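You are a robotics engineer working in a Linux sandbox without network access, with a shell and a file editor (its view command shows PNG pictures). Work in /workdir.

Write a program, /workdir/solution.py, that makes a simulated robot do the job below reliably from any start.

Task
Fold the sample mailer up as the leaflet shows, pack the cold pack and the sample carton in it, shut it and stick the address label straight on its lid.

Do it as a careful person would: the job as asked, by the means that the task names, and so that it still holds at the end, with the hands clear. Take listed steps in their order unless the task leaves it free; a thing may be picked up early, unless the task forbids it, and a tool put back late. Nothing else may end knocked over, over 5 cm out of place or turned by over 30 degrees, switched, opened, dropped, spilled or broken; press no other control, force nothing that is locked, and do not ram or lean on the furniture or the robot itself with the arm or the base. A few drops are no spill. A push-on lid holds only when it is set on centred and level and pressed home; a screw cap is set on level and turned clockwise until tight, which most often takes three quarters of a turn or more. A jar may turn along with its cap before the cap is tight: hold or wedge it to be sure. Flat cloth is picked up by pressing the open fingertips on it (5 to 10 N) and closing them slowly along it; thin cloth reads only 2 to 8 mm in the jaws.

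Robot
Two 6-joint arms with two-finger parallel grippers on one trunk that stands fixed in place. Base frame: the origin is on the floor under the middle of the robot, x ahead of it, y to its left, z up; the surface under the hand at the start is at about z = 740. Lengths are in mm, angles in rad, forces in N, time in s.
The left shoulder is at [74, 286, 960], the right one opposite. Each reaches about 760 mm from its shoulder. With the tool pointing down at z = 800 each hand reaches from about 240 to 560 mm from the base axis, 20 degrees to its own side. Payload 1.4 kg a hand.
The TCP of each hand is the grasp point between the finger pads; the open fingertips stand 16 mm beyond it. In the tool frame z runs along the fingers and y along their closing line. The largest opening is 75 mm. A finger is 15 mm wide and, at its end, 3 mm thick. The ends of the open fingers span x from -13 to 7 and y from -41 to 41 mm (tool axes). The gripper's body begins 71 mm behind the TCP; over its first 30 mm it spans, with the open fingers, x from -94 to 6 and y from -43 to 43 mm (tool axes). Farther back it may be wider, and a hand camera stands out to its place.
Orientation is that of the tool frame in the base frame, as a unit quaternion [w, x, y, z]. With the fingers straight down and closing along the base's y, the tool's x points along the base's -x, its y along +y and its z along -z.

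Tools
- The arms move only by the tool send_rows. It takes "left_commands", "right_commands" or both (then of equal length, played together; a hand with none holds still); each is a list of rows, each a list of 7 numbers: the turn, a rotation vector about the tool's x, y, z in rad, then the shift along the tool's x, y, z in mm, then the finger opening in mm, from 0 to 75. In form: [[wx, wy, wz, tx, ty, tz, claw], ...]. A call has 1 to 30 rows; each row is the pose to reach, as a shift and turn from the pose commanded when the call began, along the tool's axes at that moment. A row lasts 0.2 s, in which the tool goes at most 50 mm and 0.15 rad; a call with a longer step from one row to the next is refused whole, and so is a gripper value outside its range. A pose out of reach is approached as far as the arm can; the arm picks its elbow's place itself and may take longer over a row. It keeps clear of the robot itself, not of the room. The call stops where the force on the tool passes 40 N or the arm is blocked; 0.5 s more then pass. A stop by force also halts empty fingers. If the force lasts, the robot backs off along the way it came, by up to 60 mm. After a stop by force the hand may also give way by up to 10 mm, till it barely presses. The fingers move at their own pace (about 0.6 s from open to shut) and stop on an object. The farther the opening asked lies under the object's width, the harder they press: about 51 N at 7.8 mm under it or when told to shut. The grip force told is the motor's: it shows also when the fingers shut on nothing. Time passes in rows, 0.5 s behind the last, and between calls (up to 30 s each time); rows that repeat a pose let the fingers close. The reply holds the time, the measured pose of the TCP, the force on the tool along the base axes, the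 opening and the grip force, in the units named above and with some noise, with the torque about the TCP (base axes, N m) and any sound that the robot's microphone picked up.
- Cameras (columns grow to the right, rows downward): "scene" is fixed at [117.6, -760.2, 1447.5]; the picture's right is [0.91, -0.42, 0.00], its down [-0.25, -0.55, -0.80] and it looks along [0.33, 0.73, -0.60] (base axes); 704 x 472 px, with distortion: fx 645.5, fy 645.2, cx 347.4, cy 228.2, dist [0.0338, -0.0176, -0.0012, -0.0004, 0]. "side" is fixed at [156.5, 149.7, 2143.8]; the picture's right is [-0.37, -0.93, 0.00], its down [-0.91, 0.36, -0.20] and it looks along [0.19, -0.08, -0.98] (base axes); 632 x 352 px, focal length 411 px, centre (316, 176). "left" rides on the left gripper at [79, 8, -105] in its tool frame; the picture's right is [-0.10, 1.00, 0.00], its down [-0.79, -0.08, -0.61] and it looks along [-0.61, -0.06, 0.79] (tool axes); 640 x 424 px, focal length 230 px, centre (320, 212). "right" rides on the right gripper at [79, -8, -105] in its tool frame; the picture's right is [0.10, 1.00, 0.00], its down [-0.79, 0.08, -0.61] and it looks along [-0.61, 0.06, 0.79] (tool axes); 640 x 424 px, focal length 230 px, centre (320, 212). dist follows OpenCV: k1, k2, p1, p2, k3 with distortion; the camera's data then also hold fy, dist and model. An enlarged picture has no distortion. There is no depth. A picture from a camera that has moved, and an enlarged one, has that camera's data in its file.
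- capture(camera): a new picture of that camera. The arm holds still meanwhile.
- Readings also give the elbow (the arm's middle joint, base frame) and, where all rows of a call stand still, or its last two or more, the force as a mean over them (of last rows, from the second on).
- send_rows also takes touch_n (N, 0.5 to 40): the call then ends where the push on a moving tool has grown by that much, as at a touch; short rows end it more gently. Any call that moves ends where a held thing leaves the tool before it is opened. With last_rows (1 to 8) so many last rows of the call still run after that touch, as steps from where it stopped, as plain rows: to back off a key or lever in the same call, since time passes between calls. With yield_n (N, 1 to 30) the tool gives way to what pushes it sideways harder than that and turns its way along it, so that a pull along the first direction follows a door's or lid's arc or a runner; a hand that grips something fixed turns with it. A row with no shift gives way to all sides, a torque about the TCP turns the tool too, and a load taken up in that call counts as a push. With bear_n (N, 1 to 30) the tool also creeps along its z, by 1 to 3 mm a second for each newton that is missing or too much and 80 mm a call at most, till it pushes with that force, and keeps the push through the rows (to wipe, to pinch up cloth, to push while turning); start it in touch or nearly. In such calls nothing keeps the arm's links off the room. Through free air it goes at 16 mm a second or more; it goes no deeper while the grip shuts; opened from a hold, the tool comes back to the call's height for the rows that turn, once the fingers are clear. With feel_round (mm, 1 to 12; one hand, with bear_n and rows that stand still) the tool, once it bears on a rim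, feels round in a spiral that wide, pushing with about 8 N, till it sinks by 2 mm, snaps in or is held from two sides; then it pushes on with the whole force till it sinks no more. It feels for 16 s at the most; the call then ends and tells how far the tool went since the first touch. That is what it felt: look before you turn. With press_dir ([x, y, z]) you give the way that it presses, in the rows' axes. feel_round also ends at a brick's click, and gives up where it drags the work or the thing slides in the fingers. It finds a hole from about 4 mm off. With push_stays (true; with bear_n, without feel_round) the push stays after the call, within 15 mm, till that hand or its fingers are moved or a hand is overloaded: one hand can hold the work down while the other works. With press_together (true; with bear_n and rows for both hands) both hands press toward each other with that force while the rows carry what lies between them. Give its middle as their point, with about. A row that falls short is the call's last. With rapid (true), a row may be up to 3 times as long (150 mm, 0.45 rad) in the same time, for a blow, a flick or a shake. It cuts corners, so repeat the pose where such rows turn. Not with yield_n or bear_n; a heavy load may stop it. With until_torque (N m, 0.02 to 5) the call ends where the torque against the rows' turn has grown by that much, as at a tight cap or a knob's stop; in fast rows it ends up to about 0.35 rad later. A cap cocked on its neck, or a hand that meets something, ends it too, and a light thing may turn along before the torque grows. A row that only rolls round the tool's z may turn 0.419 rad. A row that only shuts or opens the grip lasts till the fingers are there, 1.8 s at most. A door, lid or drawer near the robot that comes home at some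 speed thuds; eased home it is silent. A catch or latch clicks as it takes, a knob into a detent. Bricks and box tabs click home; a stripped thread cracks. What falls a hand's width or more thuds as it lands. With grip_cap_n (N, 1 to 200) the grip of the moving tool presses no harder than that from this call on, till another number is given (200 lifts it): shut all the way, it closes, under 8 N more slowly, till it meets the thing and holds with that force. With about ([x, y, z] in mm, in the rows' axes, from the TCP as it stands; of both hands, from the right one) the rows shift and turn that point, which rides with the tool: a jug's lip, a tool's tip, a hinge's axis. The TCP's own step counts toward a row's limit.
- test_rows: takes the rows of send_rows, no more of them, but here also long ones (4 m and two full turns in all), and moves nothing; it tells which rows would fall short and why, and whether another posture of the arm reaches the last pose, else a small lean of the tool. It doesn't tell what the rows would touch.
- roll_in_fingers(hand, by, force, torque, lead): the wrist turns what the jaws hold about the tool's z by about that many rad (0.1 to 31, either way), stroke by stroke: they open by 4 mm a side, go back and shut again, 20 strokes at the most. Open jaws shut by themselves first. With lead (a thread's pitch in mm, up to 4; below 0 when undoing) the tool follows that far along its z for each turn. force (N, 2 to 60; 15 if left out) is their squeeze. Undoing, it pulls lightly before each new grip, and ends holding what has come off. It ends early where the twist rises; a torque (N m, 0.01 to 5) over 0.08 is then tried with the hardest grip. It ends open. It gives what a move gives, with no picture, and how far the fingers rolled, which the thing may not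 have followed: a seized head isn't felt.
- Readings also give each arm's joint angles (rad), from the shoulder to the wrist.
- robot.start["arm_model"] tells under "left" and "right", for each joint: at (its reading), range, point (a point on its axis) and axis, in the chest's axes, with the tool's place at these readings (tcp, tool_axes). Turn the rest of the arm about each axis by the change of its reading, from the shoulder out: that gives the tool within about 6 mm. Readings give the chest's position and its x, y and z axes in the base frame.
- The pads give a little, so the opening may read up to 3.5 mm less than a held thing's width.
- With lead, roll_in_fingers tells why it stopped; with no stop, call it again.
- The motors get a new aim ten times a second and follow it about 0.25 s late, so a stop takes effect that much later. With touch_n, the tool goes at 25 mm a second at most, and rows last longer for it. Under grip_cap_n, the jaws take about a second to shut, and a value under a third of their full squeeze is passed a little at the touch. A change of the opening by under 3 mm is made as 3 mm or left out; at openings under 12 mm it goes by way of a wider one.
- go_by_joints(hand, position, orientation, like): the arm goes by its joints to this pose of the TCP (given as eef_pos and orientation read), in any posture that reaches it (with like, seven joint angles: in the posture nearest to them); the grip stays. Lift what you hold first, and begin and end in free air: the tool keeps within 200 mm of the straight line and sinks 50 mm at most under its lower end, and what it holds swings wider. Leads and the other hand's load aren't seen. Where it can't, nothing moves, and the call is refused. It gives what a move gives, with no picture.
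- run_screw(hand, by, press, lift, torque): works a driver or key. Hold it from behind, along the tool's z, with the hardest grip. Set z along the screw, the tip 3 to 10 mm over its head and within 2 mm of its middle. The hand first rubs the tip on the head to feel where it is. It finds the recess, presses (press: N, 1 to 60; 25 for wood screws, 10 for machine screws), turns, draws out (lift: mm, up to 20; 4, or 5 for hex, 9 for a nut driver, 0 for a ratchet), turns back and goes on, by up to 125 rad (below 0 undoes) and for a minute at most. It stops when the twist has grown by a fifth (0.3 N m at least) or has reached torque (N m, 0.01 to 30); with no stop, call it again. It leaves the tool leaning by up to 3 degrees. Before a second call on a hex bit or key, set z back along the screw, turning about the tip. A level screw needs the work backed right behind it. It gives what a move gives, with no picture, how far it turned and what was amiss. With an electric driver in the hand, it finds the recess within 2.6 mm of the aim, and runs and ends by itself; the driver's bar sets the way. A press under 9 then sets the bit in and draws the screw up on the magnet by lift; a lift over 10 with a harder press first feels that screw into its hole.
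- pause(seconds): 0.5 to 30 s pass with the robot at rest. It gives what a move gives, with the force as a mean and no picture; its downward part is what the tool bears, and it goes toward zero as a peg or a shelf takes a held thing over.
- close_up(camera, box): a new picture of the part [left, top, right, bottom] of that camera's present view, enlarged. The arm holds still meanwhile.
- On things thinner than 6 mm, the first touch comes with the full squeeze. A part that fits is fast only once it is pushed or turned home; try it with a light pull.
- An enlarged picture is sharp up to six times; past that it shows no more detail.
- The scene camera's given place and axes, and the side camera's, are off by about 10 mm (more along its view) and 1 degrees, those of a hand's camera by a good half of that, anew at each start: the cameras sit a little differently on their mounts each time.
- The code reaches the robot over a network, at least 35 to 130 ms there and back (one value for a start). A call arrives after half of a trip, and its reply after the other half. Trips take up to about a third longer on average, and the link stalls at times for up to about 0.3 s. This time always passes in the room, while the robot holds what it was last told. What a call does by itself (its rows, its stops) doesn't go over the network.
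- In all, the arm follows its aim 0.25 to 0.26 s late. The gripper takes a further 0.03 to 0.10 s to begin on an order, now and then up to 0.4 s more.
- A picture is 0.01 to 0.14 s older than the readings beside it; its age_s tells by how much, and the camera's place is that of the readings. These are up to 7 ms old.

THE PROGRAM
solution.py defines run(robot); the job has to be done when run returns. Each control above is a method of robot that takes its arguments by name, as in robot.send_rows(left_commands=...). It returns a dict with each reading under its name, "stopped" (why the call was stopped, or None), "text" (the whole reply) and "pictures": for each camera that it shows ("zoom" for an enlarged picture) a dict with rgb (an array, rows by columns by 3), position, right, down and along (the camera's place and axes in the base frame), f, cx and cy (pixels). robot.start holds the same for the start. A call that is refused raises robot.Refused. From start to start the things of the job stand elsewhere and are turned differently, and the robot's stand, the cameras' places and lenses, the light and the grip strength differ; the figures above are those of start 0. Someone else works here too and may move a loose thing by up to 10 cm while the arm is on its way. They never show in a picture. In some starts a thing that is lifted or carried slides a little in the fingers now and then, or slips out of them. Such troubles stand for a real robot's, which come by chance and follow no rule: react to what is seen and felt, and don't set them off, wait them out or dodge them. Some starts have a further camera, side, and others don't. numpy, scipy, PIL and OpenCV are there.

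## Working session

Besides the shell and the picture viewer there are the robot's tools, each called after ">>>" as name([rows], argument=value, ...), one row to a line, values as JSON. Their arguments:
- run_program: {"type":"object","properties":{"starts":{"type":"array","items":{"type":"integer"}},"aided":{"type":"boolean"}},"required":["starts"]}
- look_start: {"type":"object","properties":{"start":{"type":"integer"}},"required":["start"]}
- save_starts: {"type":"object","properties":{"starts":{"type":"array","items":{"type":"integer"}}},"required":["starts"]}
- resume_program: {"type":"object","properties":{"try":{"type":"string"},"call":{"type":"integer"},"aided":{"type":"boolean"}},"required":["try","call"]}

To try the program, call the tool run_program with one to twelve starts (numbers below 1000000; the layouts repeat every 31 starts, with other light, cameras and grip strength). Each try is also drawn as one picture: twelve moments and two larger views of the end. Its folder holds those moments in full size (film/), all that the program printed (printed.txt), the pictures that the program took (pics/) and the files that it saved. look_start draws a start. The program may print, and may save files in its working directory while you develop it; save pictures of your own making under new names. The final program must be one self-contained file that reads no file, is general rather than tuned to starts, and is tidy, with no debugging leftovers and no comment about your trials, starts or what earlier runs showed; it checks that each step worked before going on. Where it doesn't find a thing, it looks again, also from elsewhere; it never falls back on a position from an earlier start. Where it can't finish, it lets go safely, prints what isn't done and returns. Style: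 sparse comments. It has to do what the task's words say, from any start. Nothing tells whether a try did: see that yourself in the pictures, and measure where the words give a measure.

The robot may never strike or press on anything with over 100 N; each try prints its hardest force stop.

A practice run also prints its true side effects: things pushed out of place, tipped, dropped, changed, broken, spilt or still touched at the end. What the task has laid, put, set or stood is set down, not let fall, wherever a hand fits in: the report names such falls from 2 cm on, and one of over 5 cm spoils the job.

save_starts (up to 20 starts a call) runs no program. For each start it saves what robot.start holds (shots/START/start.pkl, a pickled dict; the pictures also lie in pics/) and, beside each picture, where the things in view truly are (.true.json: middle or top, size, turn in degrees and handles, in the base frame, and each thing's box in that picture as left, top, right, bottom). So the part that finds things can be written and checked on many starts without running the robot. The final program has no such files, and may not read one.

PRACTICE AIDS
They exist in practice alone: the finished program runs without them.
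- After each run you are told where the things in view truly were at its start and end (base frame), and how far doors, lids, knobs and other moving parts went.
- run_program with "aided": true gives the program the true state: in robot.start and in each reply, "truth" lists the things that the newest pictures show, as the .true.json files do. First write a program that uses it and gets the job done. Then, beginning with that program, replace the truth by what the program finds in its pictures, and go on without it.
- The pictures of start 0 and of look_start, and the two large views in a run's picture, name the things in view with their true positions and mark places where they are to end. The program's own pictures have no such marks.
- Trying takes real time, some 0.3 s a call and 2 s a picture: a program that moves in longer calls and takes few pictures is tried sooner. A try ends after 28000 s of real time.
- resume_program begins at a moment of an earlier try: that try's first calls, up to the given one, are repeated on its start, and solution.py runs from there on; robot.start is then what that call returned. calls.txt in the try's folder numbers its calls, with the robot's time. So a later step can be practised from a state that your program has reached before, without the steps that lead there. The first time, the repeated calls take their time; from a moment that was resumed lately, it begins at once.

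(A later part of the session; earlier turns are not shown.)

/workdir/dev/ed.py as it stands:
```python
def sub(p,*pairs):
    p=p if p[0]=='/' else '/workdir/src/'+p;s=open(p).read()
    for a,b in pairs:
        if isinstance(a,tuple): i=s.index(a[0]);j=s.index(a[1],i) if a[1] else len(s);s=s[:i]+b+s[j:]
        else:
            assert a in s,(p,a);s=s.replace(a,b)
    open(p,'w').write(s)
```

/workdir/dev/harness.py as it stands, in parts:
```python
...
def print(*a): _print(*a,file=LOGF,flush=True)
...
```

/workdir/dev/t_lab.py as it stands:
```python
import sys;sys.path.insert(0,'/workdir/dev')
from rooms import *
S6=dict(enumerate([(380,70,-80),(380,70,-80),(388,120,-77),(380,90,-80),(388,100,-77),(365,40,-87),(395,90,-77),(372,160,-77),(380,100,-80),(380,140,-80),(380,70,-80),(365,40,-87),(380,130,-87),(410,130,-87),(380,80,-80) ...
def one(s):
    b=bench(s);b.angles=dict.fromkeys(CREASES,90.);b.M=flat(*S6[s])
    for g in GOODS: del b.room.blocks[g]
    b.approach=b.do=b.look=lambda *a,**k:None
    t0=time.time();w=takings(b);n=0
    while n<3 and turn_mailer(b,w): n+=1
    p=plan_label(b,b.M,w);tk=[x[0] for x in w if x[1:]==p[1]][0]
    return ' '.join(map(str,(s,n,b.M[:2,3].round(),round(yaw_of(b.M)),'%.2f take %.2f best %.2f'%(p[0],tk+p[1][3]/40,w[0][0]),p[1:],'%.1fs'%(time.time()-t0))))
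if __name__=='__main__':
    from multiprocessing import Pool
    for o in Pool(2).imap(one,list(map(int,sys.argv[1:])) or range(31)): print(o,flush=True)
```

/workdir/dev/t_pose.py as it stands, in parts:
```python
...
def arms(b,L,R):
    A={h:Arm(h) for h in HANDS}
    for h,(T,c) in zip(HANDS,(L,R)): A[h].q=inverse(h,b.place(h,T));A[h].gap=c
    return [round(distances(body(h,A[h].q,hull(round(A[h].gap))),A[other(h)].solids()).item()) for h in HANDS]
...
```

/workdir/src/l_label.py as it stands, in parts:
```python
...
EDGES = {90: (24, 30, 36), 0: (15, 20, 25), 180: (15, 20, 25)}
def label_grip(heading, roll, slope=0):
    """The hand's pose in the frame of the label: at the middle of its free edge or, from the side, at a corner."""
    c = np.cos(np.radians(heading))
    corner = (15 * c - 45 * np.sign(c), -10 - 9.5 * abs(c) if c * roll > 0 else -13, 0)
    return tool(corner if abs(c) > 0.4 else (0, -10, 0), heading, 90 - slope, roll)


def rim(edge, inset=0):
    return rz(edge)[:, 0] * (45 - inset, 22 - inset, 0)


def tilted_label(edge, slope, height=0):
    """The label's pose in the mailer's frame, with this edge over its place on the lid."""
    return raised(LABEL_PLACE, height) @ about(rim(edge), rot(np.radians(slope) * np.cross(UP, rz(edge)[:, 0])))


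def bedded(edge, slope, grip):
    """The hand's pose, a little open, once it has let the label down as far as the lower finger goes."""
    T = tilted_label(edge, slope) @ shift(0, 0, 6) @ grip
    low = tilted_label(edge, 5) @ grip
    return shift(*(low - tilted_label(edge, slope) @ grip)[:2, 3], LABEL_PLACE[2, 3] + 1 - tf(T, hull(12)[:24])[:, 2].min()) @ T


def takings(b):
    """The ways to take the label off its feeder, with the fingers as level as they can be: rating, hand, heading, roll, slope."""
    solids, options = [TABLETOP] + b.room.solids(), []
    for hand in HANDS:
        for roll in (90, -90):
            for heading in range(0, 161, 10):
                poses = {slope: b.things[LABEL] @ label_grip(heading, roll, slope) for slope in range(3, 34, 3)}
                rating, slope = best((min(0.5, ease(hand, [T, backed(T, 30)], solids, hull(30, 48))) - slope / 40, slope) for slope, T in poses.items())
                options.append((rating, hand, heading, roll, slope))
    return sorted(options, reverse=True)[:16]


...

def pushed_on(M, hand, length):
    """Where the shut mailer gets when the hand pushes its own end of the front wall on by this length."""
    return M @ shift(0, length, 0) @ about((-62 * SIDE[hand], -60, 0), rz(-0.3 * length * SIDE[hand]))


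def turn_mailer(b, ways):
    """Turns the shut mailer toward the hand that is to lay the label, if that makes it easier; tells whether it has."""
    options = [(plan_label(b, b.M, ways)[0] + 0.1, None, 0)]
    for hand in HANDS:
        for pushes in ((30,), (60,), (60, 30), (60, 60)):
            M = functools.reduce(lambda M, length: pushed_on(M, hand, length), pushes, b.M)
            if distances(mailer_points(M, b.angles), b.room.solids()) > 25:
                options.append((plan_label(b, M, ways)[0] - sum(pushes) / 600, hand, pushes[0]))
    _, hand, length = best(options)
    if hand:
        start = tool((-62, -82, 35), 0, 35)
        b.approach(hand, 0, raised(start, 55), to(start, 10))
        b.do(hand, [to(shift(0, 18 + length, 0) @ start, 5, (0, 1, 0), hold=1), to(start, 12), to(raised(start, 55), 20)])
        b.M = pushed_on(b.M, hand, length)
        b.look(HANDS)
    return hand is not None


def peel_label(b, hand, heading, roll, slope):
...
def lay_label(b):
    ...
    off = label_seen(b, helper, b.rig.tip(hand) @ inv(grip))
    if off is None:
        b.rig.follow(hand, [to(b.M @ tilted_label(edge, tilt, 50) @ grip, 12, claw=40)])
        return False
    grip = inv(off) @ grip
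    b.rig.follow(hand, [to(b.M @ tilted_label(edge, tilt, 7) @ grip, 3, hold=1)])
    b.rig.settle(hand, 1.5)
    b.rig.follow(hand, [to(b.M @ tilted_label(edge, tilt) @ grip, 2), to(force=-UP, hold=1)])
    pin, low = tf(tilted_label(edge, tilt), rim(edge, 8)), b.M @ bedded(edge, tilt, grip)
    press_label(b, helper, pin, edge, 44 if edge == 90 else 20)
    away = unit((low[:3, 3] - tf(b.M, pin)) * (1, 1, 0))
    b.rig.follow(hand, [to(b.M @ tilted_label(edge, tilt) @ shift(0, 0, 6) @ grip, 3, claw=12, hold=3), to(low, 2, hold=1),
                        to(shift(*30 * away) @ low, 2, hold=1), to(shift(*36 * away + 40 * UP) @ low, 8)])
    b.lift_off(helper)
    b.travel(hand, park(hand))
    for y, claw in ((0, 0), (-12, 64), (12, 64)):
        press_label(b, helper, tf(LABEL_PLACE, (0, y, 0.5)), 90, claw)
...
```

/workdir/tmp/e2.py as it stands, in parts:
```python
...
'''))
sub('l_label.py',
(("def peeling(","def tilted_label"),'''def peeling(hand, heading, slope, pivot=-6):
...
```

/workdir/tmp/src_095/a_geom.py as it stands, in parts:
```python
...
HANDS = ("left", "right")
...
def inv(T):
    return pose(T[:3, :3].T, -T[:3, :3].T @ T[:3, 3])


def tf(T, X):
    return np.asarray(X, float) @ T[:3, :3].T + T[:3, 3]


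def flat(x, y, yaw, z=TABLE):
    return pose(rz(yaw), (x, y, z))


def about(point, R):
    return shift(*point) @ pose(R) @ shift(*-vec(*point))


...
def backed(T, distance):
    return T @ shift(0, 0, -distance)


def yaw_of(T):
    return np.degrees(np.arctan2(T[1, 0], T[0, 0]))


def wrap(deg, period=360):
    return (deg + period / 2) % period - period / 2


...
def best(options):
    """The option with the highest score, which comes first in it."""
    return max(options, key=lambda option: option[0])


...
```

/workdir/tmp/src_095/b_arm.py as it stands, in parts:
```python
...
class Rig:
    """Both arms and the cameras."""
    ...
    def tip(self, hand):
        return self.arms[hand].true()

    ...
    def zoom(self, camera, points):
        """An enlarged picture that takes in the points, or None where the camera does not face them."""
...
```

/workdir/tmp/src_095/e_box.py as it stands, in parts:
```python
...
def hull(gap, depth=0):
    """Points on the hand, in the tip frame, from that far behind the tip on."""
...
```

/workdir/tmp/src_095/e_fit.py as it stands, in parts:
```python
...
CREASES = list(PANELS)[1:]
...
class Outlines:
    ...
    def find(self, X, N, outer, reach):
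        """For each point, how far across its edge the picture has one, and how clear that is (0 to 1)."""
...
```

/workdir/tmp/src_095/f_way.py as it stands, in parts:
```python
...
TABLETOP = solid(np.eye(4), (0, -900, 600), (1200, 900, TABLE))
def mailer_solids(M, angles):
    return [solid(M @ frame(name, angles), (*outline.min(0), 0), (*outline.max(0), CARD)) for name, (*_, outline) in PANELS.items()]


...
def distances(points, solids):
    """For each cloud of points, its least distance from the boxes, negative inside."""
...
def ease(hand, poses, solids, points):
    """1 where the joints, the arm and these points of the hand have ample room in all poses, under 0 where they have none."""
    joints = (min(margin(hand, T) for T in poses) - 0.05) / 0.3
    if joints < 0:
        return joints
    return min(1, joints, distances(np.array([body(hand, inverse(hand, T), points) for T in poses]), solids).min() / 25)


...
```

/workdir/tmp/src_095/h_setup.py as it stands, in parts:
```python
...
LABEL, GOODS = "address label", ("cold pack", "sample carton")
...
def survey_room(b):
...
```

```bash
cd /workdir && cat > tmp/e.py <<'E'
import sys;sys.path.insert(0,'/workdir/dev')
from ed import sub
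sub('l_label.py',
(('def takings(b):','def pushed_on'),'''def comfort(easy):
    return min(0.5, easy, 3 * easy - 0.4) + 0.1 * easy


def takings(b):
    """The best ways to take the label, with the fingers as level as they can be: rating, hand, heading, roll, slope."""
    solids, options = [TABLETOP] + b.room.solids(), []
    for hand in HANDS:
        for roll in (90, -90):
            for heading in range(0, 161, 5):
                poses = {slope: b.things[LABEL] @ label_grip(heading, roll, slope) for slope in range(3, 34, 3)}
                rating, slope = best((comfort(ease(hand, [T, backed(T, 30)], solids, hull(30, 48))) - slope / 40, slope)
                                     for slope, T in poses.items())
                options.append((rating, hand, heading, roll, slope))
    return sorted(options, reverse=True)[:30]


def plan_label(b, M, ways):
    """How easily the label goes to the lid at M; the way to take it, the edge to set down and the slope for that."""
    solids, options = [TABLETOP] + b.room.solids() + mailer_solids(M, b.angles), []
    for taking, hand, heading, roll, slope in ways:
        grip = label_grip(heading, roll)
        for edge in (edge for edge in EDGES if abs(edge - heading) < 65):
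            for tilt in EDGES[edge]:
                above, low = M @ tilted_label(edge, tilt, 25) @ grip, M @ bedded(edge, tilt, grip)
                easy = min(ease(hand, [above, low], solids, hull(12, 80)), distances(tf(low, hull(12, 24)), solids) / 3)
                options.append((taking + comfort(easy) - (above - low)[2, 3] / 150, (hand, heading, roll, slope), edge, tilt))
    return best(options)


'''),
('def rim(edge, inset=0):','def edge_middle(edge, inset=0):'),
('about(rim(edge),','about(edge_middle(edge),'),
('rim(edge, 8)','edge_middle(edge, 8)'),
('plan_label(b, b.M, ways)[0] + 0.1,','plan_label(b, b.M, ways)[0] + 0.15,'))
E
python tmp/e.py; sed -i 's/tk+p\[1\]\[3\]\/40/tk/' dev/t_lab.py; time python dev/t_lab.py
cat > tmp/x_peel.py <<'E'
def experiment(b):
    survey_room(b);M=b.M;A=b.angles
    find(b,LABEL);w=takings(b)
    b.angles=dict.fromkeys(CREASES,90.);_,way,edge,tilt=plan_label(b,flat(380,90,-80),w);b.angles=A;hand=way[0]
    T=b.things[LABEL];f0=Rig.follow
    def f(rig,h,legs,*a,**k):
        if h!=hand or len(legs)>1 and k.get('free'): return f0(rig,h,legs,*a,**k)
        for leg in [[l] for l in legs]:
            r=f0(rig,h,leg,*a,**k);t=None
            for cam in ('scene',hand):
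                v=rig.zoom(cam,tf(T,[(-90,-90,-40),(90,90,60),(90,-90,-40),(-90,90,60)]));t=ROBOT.last.get(LABEL) or t
                if v: cv2.imwrite(f'l{ROBOT.n:03d}.jpg',v.rgb[:,:,::-1],[1,92])
            arm=rig.arms[h];tip=inv(T)@rig.tip(h)
            o='P%d tip %s lag %s gap %.1f'%(ROBOT.n,tip[:3,3],(inv(T)@arm.goal-tip)[:3,3],arm.gap)
            if t: X=inv(T)@b.off@flat(*t['centre'][:2],t['yaw'],t['centre'][2]);o+=' label %s yaw %.1f tilt %s'%(X[:3,3],wrap(yaw_of(X),180),t.get('tilt'))
            print(o);_print(o)
        return r
    Rig.follow=f;_print(way,edge,tilt)
    peel_label(b,*way)
E
python dev/build.py dev quiet tmp/x_peel.py
```

```text
0 0 [380.  70.] -80 0.75 take 0.50 best 0.50 (('left', 25, 90, 3), 0, 25) 1.7s
1 0 [380.  70.] -80 0.80 take 0.48 best 0.48 (('left', 55, -90, 3), 90, 36) 2.2s
2 0 [388. 120.] -77 0.80 take 0.52 best 0.52 (('left', 10, 90, 3), 0, 20) 1.5s
3 0 [380.  90.] -80 0.77 take 0.53 best 0.53 (('left', 55, -90, 3), 90, 36) 2.1s
4 0 [388. 100.] -77 0.85 take 0.50 best 0.53 (('right', 100, 90, 3), 90, 36) 1.4s
5 0 [365.  40.] -87 0.80 take 0.53 best 0.53 (('left', 15, 90, 3), 0, 20) 2.0s
6 0 [395.  90.] -77 0.91 take 0.53 best 0.53 (('right', 140, -90, 3), 90, 30) 2.5s
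7 0 [372. 160.] -77 0.70 take 0.41 best 0.41 (('left', 0, 90, 6), 0, 20) 1.7s
8 0 [380. 100.] -80 0.79 take 0.50 best 0.50 (('left', 0, 90, 3), 0, 20) 1.5s
9 0 [380. 140.] -80 0.94 take 0.53 best 0.53 (('left', 115, -90, 3), 90, 24) 2.0s
10 0 [380.  70.] -80 0.68 take 0.35 best 0.41 (('right', 155, -90, 9), 180, 20) 2.1s
11 0 [365.  40.] -87 0.80 take 0.48 best 0.53 (('left', 50, -90, 3), 90, 36) 2.0s
12 0 [380. 130.] -87 0.86 take 0.53 best 0.53 (('left', 40, 90, 3), 90, 36) 2.0s
13 0 [410. 130.] -87 0.92 take 0.53 best 0.53 (('left', 75, -90, 3), 90, 30) 2.0s
14 0 [380.  80.] -80 0.80 take 0.48 best 0.53 (('left', 55, -90, 3), 90, 36) 2.2s
15 0 [380. 130.] -80 0.80 take 0.51 best 0.51 (('left', 5, 90, 3), 0, 20) 2.2s
16 0 [380. 130.] -80 0.80 take 0.53 best 0.53 (('left', 15, 90, 3), 0, 20) 1.6s
17 0 [380.  70.] -80 0.75 take 0.49 best 0.49 (('right', 110, -90, 3), 90, 24) 1.7s
18 0 [358.  30.] -90 0.80 take 0.53 best 0.53 (('left', 15, 90, 3), 0, 20) 1.9s
19 0 [380. 110.] -80 0.76 take 0.51 best 0.53 (('left', 25, 90, 3), 0, 25) 1.9s
20 0 [380. 110.] -80 -0.03 take -0.38 best -0.38 (('right', 130, -90, 33), 90, 30) 2.2s
21 0 [395. 140.] -74 0.75 take 0.50 best 0.53 (('left', 25, 90, 3), 0, 25) 2.0s
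22 0 [380.  80.] -80 0.83 take 0.51 best 0.53 (('left', 55, -90, 3), 90, 36) 2.4s
23 0 [380. 110.] -80 0.80 take 0.53 best 0.53 (('left', 15, 90, 3), 0, 20) 2.1s
24 0 [380. 100.] -80 0.80 take 0.48 best 0.53 (('left', 70, -90, 3), 90, 36) 2.0s
25 0 [380. 110.] -80 0.80 take 0.53 best 0.53 (('left', 15, 90, 3), 0, 20) 1.8s
26 0 [425.  80.] -80 0.84 take 0.51 best 0.51 (('left', 50, 90, 3), 90, 36) 2.3s
27 0 [380. 110.] -80 0.85 take 0.53 best 0.53 (('left', 70, -90, 3), 90, 36) 2.0s
28 0 [380. 110.] -80 0.80 take 0.53 best 0.53 (('left', 15, 90, 3), 0, 20) 2.2s
29 0 [380.  70.] -80 0.83 take 0.51 best 0.51 (('left', 55, -90, 3), 90, 36) 2.3s
30 0 [380. 110.] -80 0.81 take 0.48 best 0.53 (('left', 70, -90, 3), 90, 36) 2.0s
real	0m32.056s
user	1m2.060s
sys	0m0.134s
```

>>> run_program(starts=[7,1,6,10], aided=true)

```text
start 7: the program ran to its end; ended at 136 s after 74 calls; force stops 0; side effects: parcel label is still touched; picture: runs/096_start7/film.png
truly, at the start (base frame, mm): sample mailer middle [344.0, 135.0, 741.0], turned -82.0 degrees; cold pack middle [612.0, 365.0, 749.0], turned -84.0 degrees; sample mailer inside top [348.0, 135.0, 743.0], turned -82.0 degrees; sample carton middle [564.0, 526.0, 749.0], turned -21.0 degrees; address label middle [425.0, -259.0, 816.0], turned -57.0 degrees; sample mailer right front ear middle [273.0, 12.0, 741.0], turned to -0.0 degrees (shut 90.0, open 0.0); sample mailer right outer wall middle [362.0, 16.0, 741.0], turned to -0.0 degrees (shut 90.0, open 0.0); sample mailer right wall top middle [367.0, -18.0, 741.0], turned to 0.0 degrees (shut 90.0, open 0.0); sample mailer right inner wall middle [372.0, -52.0, 741.0], turned to 0.0 degrees (shut 90.0, open 0.0); sample mailer front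 wall middle [255.0, 122.0, 741.0], turned to 0.0 degrees (shut 90.0, open 0.0); sample mailer left inner wall middle [317.0, 322.0, 741.0], turned to 0.0 degrees (shut 90.0, open 0.0); sample mailer left wall top middle [322.0, 288.0, 741.0], turned to 0.0 degrees (shut 90.0, open 0.0); sample mailer left outer wall middle [327.0, 254.0, 741.0], turned to -0.0 degrees (shut 90.0, open 0.0); sample mailer left front ear middle [240.0, 232.0, 741.0], turned to -0.0 degrees (shut 90.0, open 0.0); sample mailer right back ear middle [449.0, 38.0, 741.0], turned to 0.0 degrees (shut 90.0, open 0.0); sample mailer left back ear middle [416.0, 258.0, 741.0], turned to 0.0 degrees (shut 90.0, open 0.0)
truly, at the end (base frame, mm): sample mailer middle [344.0, 135.0, 741.0], turned -82.0 degrees; cold pack middle [612.0, 365.0, 749.0], turned -84.0 degrees; sample mailer inside top [348.0, 135.0, 743.0], turned -82.0 degrees; sample carton middle [564.0, 526.0, 749.0], turned -21.0 degrees; address label middle [420.0, -247.0, 846.0], turned -56.0 degrees; label feeder middle [478.0, -227.0, 777.0], turned -57.0 degrees; sample mailer right inner wall middle [372.0, -52.0, 741.0], turned to 0.0 degrees (shut 90.0, open 0.0); sample mailer right wall top middle [367.0, -18.0, 741.0], turned to 0.0 degrees (shut 90.0, open 0.0); sample mailer right outer wall middle [362.0, 16.0, 741.0], turned to -0.0 degrees (shut 90.0, open 0.0); sample mailer right front ear middle [273.0, 12.0, 741.0], turned to -0.0 degrees (shut 90.0, open 0.0); sample mailer right back ear middle [449.0, 38.0, 741.0], turned to 0.0 degrees (shut 90.0, open 0.0); sample mailer right lid wing middle [537.0, 62.0, 741.0], turned to 0.0 degrees (shut 90.0, open 0.0); sample mailer front wall middle [255.0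, 122.0, 741.0], turned to 0.0 degrees (shut 90.0, open 0.0); sample mailer back wall middle [434.0, 148.0, 741.0], turned to -0.0 degrees (shut 90.0, open 0.0); sample mailer lid middle [522.0, 161.0, 741.0], turned to -0.0 degrees (shut 90.0, open 0.0)
truly, parts that move: sample mailer right front ear turns from 90 (shut) to 0 (open) degrees: -0 at the start, -0 to -0 on the way, -0 at the end; sample mailer right outer wall turns from 90 (shut) to 0 (open) degrees: -0 at the start, -0 to -0 on the way, -0 at the end; sample mailer right wall top turns from 90 (shut) to 0 (open) degrees: 0 at the start, 0 to 0 on the way, 0 at the end; sample mailer right inner wall turns from 90 (shut) to 0 (open) degrees: 0 at the start, 0 to 0 on the way, 0 at the end; sample mailer front wall turns from 90 (shut) to 0 (open) degrees: 0 at the start, 0 to 0 on the way, 0 at the end; sample mailer left inner wall turns from 90 (shut) to 0 (open) degrees: 0 at the start, 0 to 0 on the way, 0 at the end; sample mailer left wall top turns from 90 (shut) to 0 (open) degrees: 0 at the start, 0 to 0 on the way, 0 at the end; sample mailer left outer wall turns from 90 (shut) to 0 (open) degrees: -0 at the start, -0 to -0 on the way, -0 at the end
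('left', 0, 90, 6) 0 20
P57 tip [-34.6 -20.5  -4. ] lag [4.6 1.  4. ] gap 29.8 label [-2.   0.2 -0. ] yaw 0.5 tilt 0
P65 tip [-33.4 -21.4  -3. ] lag [0. 0. 0.] gap 14.1 label [ 0.2 -0.  -1. ] yaw 0.5 tilt 0
P68 tip [-32.3 -21.8   6.1] lag [-1.1  0.5 -9.1] gap 0.0 label [ 0.2 -0.   1. ] yaw 0.5 tilt 0
P71 tip [-33.1 -21.8   5.4] lag [3.1 2.3 4.6] gap 0.0 label [-0.1  1.3  1. ] yaw 1.5 tilt 1
P74 tip [-47.4 -22.4  44. ] lag [2.5 2.9 2.5] gap 0.0 label [-15.4   1.6  30. ] yaw 1.5 tilt 16
[60] stop in settle<settle stopped in row 2 (left hand): the arm was blocked (hand on something outside); the commanded pose is now the m
[62] stop in peel_label<experiment stopped in row 3 (left hand): the arm was blocked (hand on something outside); the commanded pose is now the m
done calls 74 pics 34 114s

start 1: the program ran to its end; ended at 133 s after 71 calls; force stops 0; side effects: parcel label is still touched; picture: runs/096_start1/film.png
truly, at the start (base frame, mm): sample mailer middle [504.0, 105.0, 741.0], turned -164.0 degrees; cold pack middle [574.0, 336.0, 749.0], turned -133.0 degrees; sample mailer inside top [505.0, 102.0, 743.0], turned -164.0 degrees; sample carton middle [437.0, 335.0, 749.0], turned -13.0 degrees; address label middle [543.0, -312.0, 816.0], turned -119.0 degrees; sample mailer right inner wall middle [322.0, 54.0, 741.0], turned to 0.0 degrees (shut 90.0, open 0.0); sample mailer right wall top middle [355.0, 64.0, 741.0], turned to 0.0 degrees (shut 90.0, open 0.0); sample mailer right back ear middle [421.0, -10.0, 741.0], turned to 0.0 degrees (shut 90.0, open 0.0); sample mailer right outer wall middle [388.0, 73.0, 741.0], turned to -0.0 degrees (shut 90.0, open 0.0); sample mailer right lid wing middle [456.0, -95.0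, 741.0], turned to 0.0 degrees (shut 90.0, open 0.0); sample mailer right front ear middle [373.0, 161.0, 741.0], turned to -0.0 degrees (shut 90.0, open 0.0); sample mailer back wall middle [528.0, 18.0, 741.0], turned to -0.0 degrees (shut 90.0, open 0.0); sample mailer lid middle [552.0, -67.0, 741.0], turned to -0.0 degrees (shut 90.0, open 0.0); sample mailer tuck flap middle [575.0, -149.0, 741.0], turned to -0.0 degrees (shut 90.0, open 0.0); sample mailer front wall middle [479.0, 192.0, 741.0], turned to 0.0 degrees (shut 90.0, open 0.0); sample mailer left lid wing middle [649.0, -41.0, 741.0], turned to 0.0 degrees (shut 90.0, open 0.0)
truly, at the end (base frame, mm): sample mailer middle [504.0, 105.0, 741.0], turned -164.0 degrees; cold pack middle [574.0, 336.0, 749.0], turned -133.0 degrees; sample mailer inside top [505.0, 102.0, 743.0], turned -164.0 degrees; sample carton middle [437.0, 335.0, 749.0], turned -13.0 degrees; address label middle [533.0, -320.0, 858.0], turned -118.0 degrees; label feeder middle [597.0, -341.0, 777.0], turned -119.0 degrees; sample mailer tuck flap middle [575.0, -149.0, 741.0], turned to -0.0 degrees (shut 90.0, open 0.0); sample mailer right lid wing middle [456.0, -95.0, 741.0], turned to 0.0 degrees (shut 90.0, open 0.0); sample mailer lid middle [552.0, -67.0, 741.0], turned to -0.0 degrees (shut 90.0, open 0.0); sample mailer right back ear middle [421.0, -10.0, 741.0], turned to 0.0 degrees (shut 90.0, open 0.0); sample mailer left lid wing middle [649.0, -41.0, 741.0], turned to 0.0 degrees (shut 90.0, open 0.0); sample mailer back wall middle [528.0, 18.0, 741.0], turned to -0.0 degrees (shut 90.0, open 0.0); sample mailer right front ear middle [373.0, 161.0, 741.0], turned to -0.0 degrees (shut 90.0, open 0.0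); sample mailer front wall middle [479.0, 192.0, 741.0], turned to 0.0 degrees (shut 90.0, open 0.0); sample mailer left back ear middle [635.0, 50.0, 741.0], turned to 0.0 degrees (shut 90.0, open 0.0)
truly, parts that move: sample mailer right inner wall turns from 90 (shut) to 0 (open) degrees: 0 at the start, 0 to 0 on the way, 0 at the end; sample mailer right wall top turns from 90 (shut) to 0 (open) degrees: 0 at the start, 0 to 0 on the way, 0 at the end; sample mailer right back ear turns from 90 (shut) to 0 (open) degrees: 0 at the start, 0 to 0 on the way, 0 at the end; sample mailer right outer wall turns from 90 (shut) to 0 (open) degrees: -0 at the start, -0 to -0 on the way, -0 at the end; sample mailer right lid wing turns from 90 (shut) to 0 (open) degrees: 0 at the start, 0 to 0 on the way, 0 at the end; sample mailer right front ear turns from 90 (shut) to 0 (open) degrees: -0 at the start, -0 to -0 on the way, -0 at the end; sample mailer back wall turns from 90 (shut) to 0 (open) degrees: -0 at the start, -0 to -0 on the way, -0 at the end; sample mailer lid turns from 90 (shut) to 0 (open) degrees: -0 at the start, -0 to -0 on the way, -0 at the end
('right', 160, -90, 6) 180 15
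P56 tip [ 33.8 -16.7   1.2] lag [-2.9 -2.3 -1.2] gap 30.1 label [-4.5 -0.1  0. ] yaw -0.9 tilt 0
P62 tip [ 31.7 -18.2  -0.8] lag [-0.8 -0.7  0.8] gap 14.1 label [-4.5 -0.1  0. ] yaw -0.9 tilt 0
P65 tip [ 31.7 -18.6  -1.2] lag [-0.8 -0.3  1.2] gap 0.0 label [-5.4 -0.6  2. ] yaw -0.9 tilt 3
P68 tip [ 30.9 -18.8   8.7] lag [ 0.  -0.1  1.3] gap 0.0 label [-5.4 -0.6  7. ] yaw -0.9 tilt 11
P71 tip [ 43.2 -22.8  47. ] lag [ 1.7 -1.3 -0.4] gap 0.0 label [ 7.2 -5.2 42. ] yaw 0.1 tilt 14

done calls 71 pics 34 100s

start 6: the program ran to its end; ended at 141 s after 72 calls; force stops 0; side effects: parcel label is still touched; picture: runs/096_start6/film.png
truly, at the start (base frame, mm): sample mailer middle [407.0, -3.0, 741.0], turned -98.0 degrees; cold pack middle [558.0, 307.0, 749.0], turned -143.0 degrees; sample mailer inside top [411.0, -4.0, 743.0], turned -98.0 degrees; sample carton middle [386.0, 350.0, 749.0], turned 45.0 degrees; address label middle [641.0, -278.0, 816.0], turned -96.0 degrees; sample mailer right front ear middle [303.0, -101.0, 741.0], turned to -0.0 degrees (shut 90.0, open 0.0); sample mailer right outer wall middle [390.0, -122.0, 741.0], turned to -0.0 degrees (shut 90.0, open 0.0); sample mailer right wall top middle [385.0, -156.0, 741.0], turned to 0.0 degrees (shut 90.0, open 0.0); sample mailer front wall middle [317.0, 10.0, 741.0], turned to 0.0 degrees (shut 90.0, open 0.0); sample mailer right inner wall middle [380.0, -190.0, 741.0], turned to 0.0 degrees (shut 90.0, open 0.0); sample mailer right back ear middle [479.0, -126.0, 741.0], turned to 0.0 degrees (shut 90.0, open 0.0); sample mailer left front ear middle [334.0, 120.0, 741.0], turned to -0.0 degrees (shut 90.0, open 0.0); sample mailer back wall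 middle [496.0, -16.0, 741.0], turned to -0.0 degrees (shut 90.0, open 0.0); sample mailer left wall top middle [428.0, 150.0, 741.0], turned to 0.0 degrees (shut 90.0, open 0.0); sample mailer left outer wall middle [424.0, 116.0, 741.0], turned to -0.0 degrees (shut 90.0, open 0.0); sample mailer left inner wall middle [433.0, 184.0, 741.0], turned to 0.0 degrees (shut 90.0, open 0.0)
truly, at the end (base frame, mm): sample mailer middle [407.0, -3.0, 741.0], turned -98.0 degrees; cold pack middle [558.0, 307.0, 749.0], turned -143.0 degrees; sample mailer inside top [411.0, -4.0, 743.0], turned -98.0 degrees; sample carton middle [386.0, 350.0, 749.0], turned 45.0 degrees; address label middle [629.0, -288.0, 856.0], turned -95.0 degrees; label feeder middle [701.0, -284.0, 777.0], turned -96.0 degrees; sample mailer right lid wing middle [571.0, -128.0, 741.0], turned to 0.0 degrees (shut 90.0, open 0.0); sample mailer right back ear middle [479.0, -126.0, 741.0], turned to 0.0 degrees (shut 90.0, open 0.0); sample mailer right inner wall middle [380.0, -190.0, 741.0], turned to 0.0 degrees (shut 90.0, open 0.0); sample mailer right wall top middle [385.0, -156.0, 741.0], turned to 0.0 degrees (shut 90.0, open 0.0); sample mailer right outer wall middle [390.0, -122.0, 741.0], turned to -0.0 degrees (shut 90.0, open 0.0); sample mailer tuck flap middle [669.0, -40.0, 741.0], turned to -0.0 degrees (shut 90.0, open 0.0); sample mailer lid middle [584.0, -28.0, 741.0], turned to -0.0 degrees (shut 90.0, open 0.0); sample mailer back wall middle [496.0, -16.0, 741.0], turned to -0.0 degrees (shut 90.0, open 0.0); sample mailer right front ear middle [303.0, -101.0, 741.0], turned to -0.0 degrees (shut 90.0, open 0.0); sample mailer left inner wall middle [433.0, 184.0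, 741.0], turned to 0.0 degrees (shut 90.0, open 0.0)
truly, parts that move: sample mailer right front ear turns from 90 (shut) to 0 (open) degrees: -0 at the start, -0 to -0 on the way, -0 at the end; sample mailer right outer wall turns from 90 (shut) to 0 (open) degrees: -0 at the start, -0 to -0 on the way, -0 at the end; sample mailer right wall top turns from 90 (shut) to 0 (open) degrees: 0 at the start, 0 to 0 on the way, 0 at the end; sample mailer front wall turns from 90 (shut) to 0 (open) degrees: 0 at the start, 0 to 0 on the way, 0 at the end; sample mailer right inner wall turns from 90 (shut) to 0 (open) degrees: 0 at the start, 0 to 0 on the way, 0 at the end; sample mailer right back ear turns from 90 (shut) to 0 (open) degrees: 0 at the start, 0 to 0 on the way, 0 at the end; sample mailer left front ear turns from 90 (shut) to 0 (open) degrees: -0 at the start, -0 to -0 on the way, -0 at the end; sample mailer back wall turns from 90 (shut) to 0 (open) degrees: -0 at the start, -0 to -0 on the way, -0 at the end
('right', 140, -90, 3) 90 30
P57 tip [ 36.  -15.    4.3] lag [-2.5 -2.3 -4.3] gap 30.0 label [-4.2  1.8  0. ] yaw -0.5 tilt 0
P63 tip [ 34.2 -17.2  -0.5] lag [-0.6 -0.1  0.5] gap 14.0 label [-4.2  1.8  0. ] yaw -0.5 tilt 0
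P66 tip [ 34.5 -16.5  -0.9] lag [-1.  -0.8  0.9] gap 0.0 label [-4.2  1.8  0. ] yaw -0.5 tilt 1
P69 tip [ 33.1 -16.8   6.4] lag [ 0.4 -0.5  3.6] gap 0.0 label [-4.2  1.8  4. ] yaw -0.5 tilt 16
P72 tip [ 44.1 -26.5  45.9] lag [ 0.9 -0.4 -0.1] gap 0.0 label [ 6.9 -9.2 40. ] yaw 0.5 tilt 11

done calls 72 pics 34 105s

start 10: the program ran to its end; ended at 123 s after 68 calls; force stops 0; side effects: parcel label is still touched; picture: runs/096_start10/film.png
truly, at the start (base frame, mm): sample mailer middle [465.0, 16.0, 741.0], turned 121.0 degrees; cold pack middle [509.0, 386.0, 749.0], turned -133.0 degrees; sample mailer inside top [461.0, 14.0, 743.0], turned 121.0 degrees; sample carton middle [341.0, 332.0, 749.0], turned -120.0 degrees; address label middle [486.0, -392.0, 816.0], turned -127.0 degrees; sample mailer lid middle [311.0, -77.0, 741.0], turned to -0.0 degrees (shut 90.0, open 0.0); sample mailer tuck flap middle [238.0, -121.0, 741.0], turned to -0.0 degrees (shut 90.0, open 0.0); sample mailer right lid wing middle [259.0, 9.0, 741.0], turned to 0.0 degrees (shut 90.0, open 0.0); sample mailer right inner wall middle [366.0, 178.0, 741.0], turned to 0.0 degrees (shut 90.0, open 0.0); sample mailer back wall middle [387.0, -31.0, 741.0], turned to -0.0 degrees (shut 90.0, open 0.0); sample mailer right wall top middle [384.0, 149.0, 741.0], turned to 0.0 degrees (shut 90.0, open 0.0); sample mailer right back ear middle [331.0, 65.0, 741.0], turned to 0.0 degrees (shut 90.0, open 0.0); sample mailer left lid wing middle [363.0, -163.0, 741.0], turned to 0.0 degrees (shut 90.0, open 0.0); sample mailer right outer wall middle [402.0, 119.0, 741.0], turned to -0.0 degrees (shut 90.0, open 0.0); sample mailer left back ear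 middle [446.0, -125.0, 741.0], turned to 0.0 degrees (shut 90.0, open 0.0); sample mailer right front ear middle [483.0, 158.0, 741.0], turned to -0.0 degrees (shut 90.0, open 0.0)
truly, at the end (base frame, mm): sample mailer middle [465.0, 16.0, 741.0], turned 121.0 degrees; cold pack middle [509.0, 386.0, 749.0], turned -133.0 degrees; sample mailer inside top [461.0, 14.0, 743.0], turned 121.0 degrees; sample carton middle [341.0, 332.0, 749.0], turned -120.0 degrees; address label middle [473.0, -402.0, 852.0], turned -127.0 degrees; label feeder middle [534.0, -429.0, 777.0], turned -127.0 degrees; sample mailer left lid wing middle [363.0, -163.0, 741.0], turned to 0.0 degrees (shut 90.0, open 0.0); sample mailer left back ear middle [446.0, -125.0, 741.0], turned to 0.0 degrees (shut 90.0, open 0.0); sample mailer left inner wall middle [563.0, -145.0, 741.0], turned to 0.0 degrees (shut 90.0, open 0.0); sample mailer left wall top middle [545.0, -116.0, 741.0], turned to 0.0 degrees (shut 90.0, open 0.0); sample mailer left outer wall middle [527.0, -86.0, 741.0], turned to -0.0 degrees (shut 90.0, open 0.0); sample mailer tuck flap middle [238.0, -121.0, 741.0], turned to -0.0 degrees (shut 90.0, open 0.0); sample mailer right inner wall middle [366.0, 178.0, 741.0], turned to 0.0 degrees (shut 90.0, open 0.0); sample mailer lid middle [311.0, -77.0, 741.0], turned to -0.0 degrees (shut 90.0, open 0.0); sample mailer back wall middle [387.0, -31.0, 741.0], turned to -0.0 degrees (shut 90.0, open 0.0); sample mailer right wall top middle [384.0, 149.0, 741.0], turned to 0.0 degrees (shut 90.0, open 0.0)
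truly, parts that move: sample mailer lid turns from 90 (shut) to 0 (open) degrees: -0 at the start, -0 to -0 on the way, -0 at the end; sample mailer tuck flap turns from 90 (shut) to 0 (open) degrees: -0 at the start, -0 to -0 on the way, -0 at the end; sample mailer right lid wing turns from 90 (shut) to 0 (open) degrees: 0 at the start, 0 to 0 on the way, 0 at the end; sample mailer right inner wall turns from 90 (shut) to 0 (open) degrees: 0 at the start, 0 to 0 on the way, 0 at the end; sample mailer back wall turns from 90 (shut) to 0 (open) degrees: -0 at the start, -0 to -0 on the way, -0 at the end; sample mailer right wall top turns from 90 (shut) to 0 (open) degrees: 0 at the start, 0 to 0 on the way, 0 at the end; sample mailer right back ear turns from 90 (shut) to 0 (open) degrees: 0 at the start, 0 to 0 on the way, 0 at the end; sample mailer left lid wing turns from 90 (shut) to 0 (open) degrees: 0 at the start, 0 to 0 on the way, 0 at the end
('right', 155, -90, 6) 180 20
P54 tip [ 34.6 -16.5   0.3] lag [-3.2 -2.1 -0.3] gap 30.0 label [-6.3 -0.6  0. ] yaw -0.3 tilt 0
P59 tip [ 31.7 -19.9  -0.7] lag [-0.3  1.3  0.7] gap 14.0 label [-6.3 -0.6  0. ] yaw -0.3 tilt 0
P62 tip [ 30.8 -20.5   0.8] lag [ 0.6  1.9 -0.8] gap 0.0 label [-6.3 -0.6  1. ] yaw -0.3 tilt 1
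P65 tip [ 30.3 -21.2   9.4] lag [1.1 2.6 0.6] gap 0.0 label [-7.1 -1.2  6. ] yaw -0.3 tilt 10
P68 tip [ 44.9 -24.1  44.1] lag [-0.  -0.8  2.4] gap 0.0 label [ 8.9 -4.3 36. ] yaw -0.3 tilt 14

done calls 68 pics 34 96s
```

```bash
cd /workdir && sed -n 1,186p src/c_vis.py; tail -22 runs/096_start7/log.txt | cut -c1-220; python - <<'E'
import cv2,glob,numpy as np
fs=sorted(glob.glob('/workdir/runs/096_start7/stop*.jpg'))[:1]
for s in (7,1,6,10): fs+=sorted(glob.glob(f'/workdir/runs/096_start{s}/l*.jpg'))[-2:]
ims=[(255*(cv2.resize(cv2.imread(f),(600,400))/255)**.7).astype(np.uint8) for f in fs]
rows=[np.hstack(ims[i:i+3]) for i in range(0,9,3)]
cv2.imwrite('/workdir/tmp/m.png',np.vstack(rows))
E
```

```text
# ---------------------------------------------------------------- pictures

def grey_gains(rgb):
    """Factors for a camera's colours that make the table and the robot look grey."""
    pixels = cv2.resize(rgb.astype(np.float32), (80, 50), interpolation=cv2.INTER_AREA).reshape(-1, 3) + 1
    warmth = np.log(pixels[:, 0] / pixels[:, 2])
    grey = np.percentile(warmth, 25)
    for _ in range(5):
        near = abs(warmth - grey) < 0.12
        grey = np.median(warmth[near])
    return np.median(pixels[near, 1:2] / pixels[near], 0)


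class View:
    """A picture with its camera, which stands where the calibration puts it."""

    def __init__(self, picture, name, rig):
        self.name, self.size = name, picture["rgb"].shape[1::-1]
        self.rgb = np.clip(picture["rgb"] * rig.gains[name] + 0.5, 0, 255).astype(np.uint8)
        self.focal = vec(picture["f"], picture.get("fy", picture["f"]))
        self.centre = vec(picture["cx"], picture["cy"]) - 0.5
        self.dist = picture.get("dist")
        U, _, V = np.linalg.svd(np.stack([picture[k] for k in ("right", "down", "along")], 1))
        self.told = pose(U @ V, picture["position"])
        self.robot = [BEAM] + rig.arms["left"].solids() + rig.arms["right"].solids()
        if name in HANDS:
            arm = rig.arms[name]
            self.q = inverse(name, self.told @ inv(camera_mount(name)))
            self.q = arm.q if self.q is None else self.q
            self.sense, self.gap = arm.sense.copy(), arm.gap
            self.pose = arm.true(self.q) @ arm.mount
        else:
            self.pose = rig.mounts[name] @ self.told

    def pixels(self, X):
        """Pixels of points given in the camera's frame."""
        p = X[..., :2] / np.maximum(X[..., 2:], 1e-3)
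        if self.dist is not None:
            k1, k2, p1, p2, k3 = self.dist
            x, y = p[..., 0], p[..., 1]
            r = np.minimum(x * x + y * y, 1.5)
            g = 1 + r * (k1 + r * (k2 + r * k3))
            p = np.stack([x * g + 2 * p1 * x * y + p2 * (r + 2 * x * x), y * g + p1 * (r + 2 * y * y) + 2 * p2 * x * y], -1)
        return p * self.focal + self.centre

    def project(self, X):
        return self.pixels(tf(inv(self.pose), X))

    def inside(self, uv, border=0):
        w, h = self.size
        return (uv[..., 0] > border) & (uv[..., 0] < w - 1 - border) & (uv[..., 1] > border) & (uv[..., 1] < h - 1 - border)

    def open(self):
        """1 where the robot does not stand in the picture."""
        mask = np.ones(self.rgb.shape[:2], np.float32)
        lattice = np.stack(np.meshgrid(*[np.linspace(-1, 1, 6)] * 3), -1).reshape(-1, 3)
        for F, half in self.robot:
            X = tf(inv(F @ self.pose), lattice * half)
            if (X[:, 2] > 8).any() and (abs(tf(F, self.pose[:3, 3])) > half + 8).any():
                corners = np.clip(self.pixels(X[X[:, 2] > 8]), -3e4, 3e4).astype(np.int32)
                cv2.fillConvexPoly(mask, cv2.convexHull(corners), 0)
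        return mask

    def mask(self, colour, level=0.52):
        r, g, b = np.moveaxis(cv2.GaussianBlur(self.rgb.astype(np.float32), (0, 0), 0.8), -1, 0)
        card = (r - b > 0.19 * r) & (r > 30) & (g > b) & (r > g)
        if colour == "white":
            least = np.minimum(r, b)
            return ((least > level * max(170, np.percentile(least, 99.7))) & ~card).astype(np.float32)
        return (card if colour == "card" else (b - r > 0.45 * b) & (b > 50)).astype(np.float32)


def sample(image, uv):
    points = np.clip(uv, -1e4, 1e4).reshape(-1, 2).astype(np.float32)
    grid = np.resize(points, (len(points) // 256 + 1, 256, 2))
    values = cv2.remap(image, grid, None, cv2.INTER_LINEAR)
    return values.reshape(-1, *image.shape[2:])[:len(points)].reshape(uv.shape[:-1] + image.shape[2:])


def rectangle(x0, x1, y0, y1):
    return np.array([(x0, y0), (x0, y1), (x1, y1), (x1, y0)], float)


# The mailer's frame: origin under the middle of its floor, x to the right, y toward the lid.
HALF = [(0, -110.4), (4.2, -111.2), (7.8, -113.5), (10.2, -117.1), (11, -121.3), (86.3, -121.3), (86.3, -119.4),
        (115.1, -117.4), (140.4, -103.5), (140.4, -65.8), (138, -62), (141, -60.3), (152.8, -60.3), (152.8, -56),
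        (220.1, -52.8), (220.1, -43), (222, -41), (222, -20), (220.1, -18.5), (220.1, 18.5), (222, 20), (222, 41),
        (220.1, 43), (220.1, 52.8), (152.8, 56), (152.8, 60.3), (141, 60.3), (138, 62), (140.4, 65.8),
        (140.4, 103.5), (115.1, 117.4), (86.3, 119.4), (86.3, 121.8), (82, 123.5), (86, 125.3), (94, 128.7),
        (104, 135.7), (114.2, 146.2), (123.8, 159.3), (131.8, 172.4), (131.8, 210.2), (78.4, 229.6), (78.3, 235.6),
        (73, 236.3), (73.1, 269), (71.5, 278.3), (66.8, 285.5), (59.3, 290.8), (51, 292.6)]
OUTLINE = np.array(HALF + [(-x, y) for x, y in HALF[:0:-1]])
SLOTS = [rectangle(x, x + 4.8, y, y + 24.7) for x in (79.7, -84.5) for y in (18.5, -43.2)]


def edge_points(polygons, step=4.0, shortest=6.0):
    """Points along the polygons' sides, each with its side's direction."""
    points, directions = [], []
    for polygon in polygons:
        for a, b in zip(polygon, np.roll(polygon, -1, 0)):
            length = np.linalg.norm(b - a)
            if length >= shortest:
                n = max(1, int((length - 3) / step))
                for s in (np.arange(n) + 0.5) / n:
                    points.append(a + (b - a) * (1.5 + s * (length - 3)) / length)
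                    directions.append((b - a) / length)
    return np.array(points), np.array(directions)


def table_grid(x0, x1, y0, y1, cell, z):
    x, y = np.meshgrid(np.arange(x0, x1, cell), np.arange(y0, y1, cell))
    return np.stack([x, y, np.full(x.shape, z)], -1)


def match(seen, grid, outline, yaws, near=None):
    """The score and the pose in which the outline covers most of what is seen on the grid, and its rim least."""
    cell = grid[0, 1, 0] - grid[0, 0, 0]
    half = int(np.linalg.norm(outline, axis=1).max() / cell) + 5
    seen = np.pad(seen.astype(np.float32), half)
    options = []
    for yaw in yaws:
        shape = np.zeros((2 * half + 1,) * 2, np.float32)
        cv2.fillPoly(shape, [np.round(outline @ rz(yaw)[:2, :2].T / cell + half).astype(np.int32)], 1)
        rim = cv2.dilate(shape, np.ones((9, 9), np.uint8)) - shape
        scores = cv2.matchTemplate(seen, shape / shape.sum() - rim / max(shape.sum(), rim.sum()), cv2.TM_CCORR)
        if near is not None:
            scores -= np.linalg.norm(grid[..., :2] - near[:2, 3], axis=-1) > 130
        _, score, _, (i, j) = cv2.minMaxLoc(scores)
        options.append((score, flat(*grid[j, i, :2], yaw)))
    return best(options)


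def search_blank(views, near=None):
    """The share of the flat blank that shows by the card's colour, and its rough pose."""
    grid = table_grid(0, 900, -500, 600, 5, TABLE + CARD)
    seen = np.max([sample(v.mask("card"), v.project(grid)) for v in views], 0)
    return match(seen, grid, OUTLINE, range(0, 360, 3) if near is None else yaw_of(near) + np.arange(-30, 31, 3), near)


def fit_blank(view, M, reaches=(30, 20, 12, 8, 5, 3, 3)):
    """Fits the flat blank's edges: its pose in the camera's frame, the fit's weight matrix, the edges matched."""
    P, D = edge_points([OUTLINE] + SLOTS)
    P, N, D = np.c_[P, np.full(len(P), CARD)], np.c_[D[:, 1], -D[:, 0], 0 * D[:, 0]], np.c_[D, 0 * D[:, 0]]
    rgb = view.rgb.astype(np.float32)
    red, tint = cv2.GaussianBlur(rgb[..., 0], (0, 0), 0.7), cv2.GaussianBlur(rgb[..., 0] - rgb[..., 2], (0, 0), 1)
    CM, rows = inv(view.pose) @ M, np.arange(len(P))
    for reach in reaches:
        u = view.pixels(tf(CM, P))
        n = (view.pixels(tf(CM, P + D)) - u) @ [[0, -1], [1, 0]]
        n *= (np.sign(np.sum(n * (view.pixels(tf(CM, P + N)) - u), 1)) / (np.linalg.norm(n, axis=1) + 1e-9))[:, None]
        s = np.arange(-reach - 3, reach + 3.01, 0.5)
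        a, c = (sample(image, u[:, None] + n[:, None] * s[:, None]) for image in (red, tint))
        drop = (a[:, 4:-8] - a[:, 8:-4]) * (c[:, :-12] > 0.15 * a[:, :-12])
        s = s[6:-6]
        k = np.argmax(drop * (1 - 0.3 * abs(s) / reach), 1)
        ok = view.inside(u, 4) & (drop[rows, k] > np.maximum(10, 0.2 * a[rows, k])) & (k > 0) & (k < len(s) - 1)
        if ok.sum() < 30:
            return CM, None, 0
        k = np.clip(k, 1, len(s) - 2)
        before, peak, after = drop[rows, k - 1], drop[rows, k], drop[rows, k + 1]
        found = u + n * (s[k] + 0.25 * np.clip((before - after) / np.minimum(before - 2 * peak + after, -1e-3), -2, 2))[:, None]
        for _ in range(5):
            def misses(v):
                return np.sum((view.pixels(tf(CM @ twist(v), P[ok])) - found[ok]) * n[ok], 1)
            r = misses(np.zeros(6))
            J = np.stack([(misses(e * 1e-4) - r) / 1e-4 for e in np.eye(6)], 1)
            w = 1 / (1 + (6 * r / reach) ** 2) ** 2
            A = J.T @ (J * w[:, None])
            CM = CM @ twist(-np.linalg.solve(A + np.diag([100] * 3 + [1e-3] * 3) * reach, J.T @ (w * r)))
    return CM, A, int(np.sum(abs(r) < 0.8))


def find_blank(view, near):
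    """The flat blank in a hand's picture: its pose in the camera's frame and that fit's weights, else None."""
    fits = [fit_blank(view, search_blank([view], near)[1]), fit_blank(view, near, (12, 8, 5, 3, 3))]
    CM, A, matched = max(fits, key=lambda fit: fit[2])
    return (CM, A) if matched >= 110 else None


def levelled(T):
    middle = tf(T, (0, 40, 0))
    return flat(*middle[:2], yaw_of(T)) @ shift(0, -40, 0)


def finger_ends(gap):
  sight 48 find sample carton (555 522 -21.8) true (555 525 -20.9) z749 tilt 0
   m49 find r [-405  -19  186] lag [-1  0  0] F [0 0 0] g60 dq [  3  17 -20 -12  -6  20] 
  sight 50 find address label (419 -262 -57.4) true (417 -260 -56.9) z816 tilt 0
> peel_label 50 left 0 90 6
   m51 peel_label r [-581 -196  200] lag [ 1  2 -1] F [0 0 0] g60 dq [ -5 -22  18   9   4 -16] 
   m52 peel_label l [355 -20  79] lag [1 1 7] F [0 0 0] g30 dq [  1  23 -16 -29  14  13] 
   m54 settle 2 [ 1.5 -0.6  6.6] [0.1 0.7 0.8]
   m55 peel_label l [384  -7  76] lag [4 3 4] F [0 0 0] g30 dq [  5  31 -30  29  19  -9] 
P57 tip [-34.6 -20.5  -4. ] lag [4.6 1.  4. ] gap 29.8 label [-2.   0.2 -0. ] yaw 0.5 tilt 0
!! stop in settle<settle stopped in row 2 (left hand): the arm was blocked (hand on something outside); the commanded pose is now the m
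   m61 settle 4 [ 3.3 -3.3  4. ] [0. 0. 0.]
!! stop in peel_label<experiment stopped in row 3 (left hand): the arm was blocked (hand on something outside); the commanded pose is now the m
   m63 peel_label l [382 -10  73] lag [0 0 0] F [0 0 0] g14 dq [0 0 0 0 0 0] 
P65 tip [-33.4 -21.4  -3. ] lag [0. 0. 0.] gap 14.1 label [ 0.2 -0.  -1. ] yaw 0.5 tilt 0
   m66 peel_label l [382 -10  73] lag [-1  0 -9] F [0 0 0] g0 dq [  5 -34 -30  53  29 -18] 
P68 tip [-32.3 -21.8   6.1] lag [-1.1  0.5 -9.1] gap 0.0 label [ 0.2 -0.   1. ] yaw 0.5 tilt 0
   m69 peel_label l [384  -7  86] lag [2 3 5] F [0 0 0] g0 dq [  2 -35  11  21  30  -8] 
P71 tip [-33.1 -21.8   5.4] lag [3.1 2.3 4.6] gap 0.0 label [-0.1  1.3  1. ] yaw 1.5 tilt 1
   m72 peel_label l [370 -13 123] lag [1 4 3] F [0 0 0] g0 dq [ -8 -32  13  20 -21  -9] 
P74 tip [-47.4 -22.4  44. ] lag [2.5 2.9 2.5] gap 0.0 label [-15.4   1.6  30. ] yaw 1.5 tilt 16
   gaps 0.0 60.1
done
```

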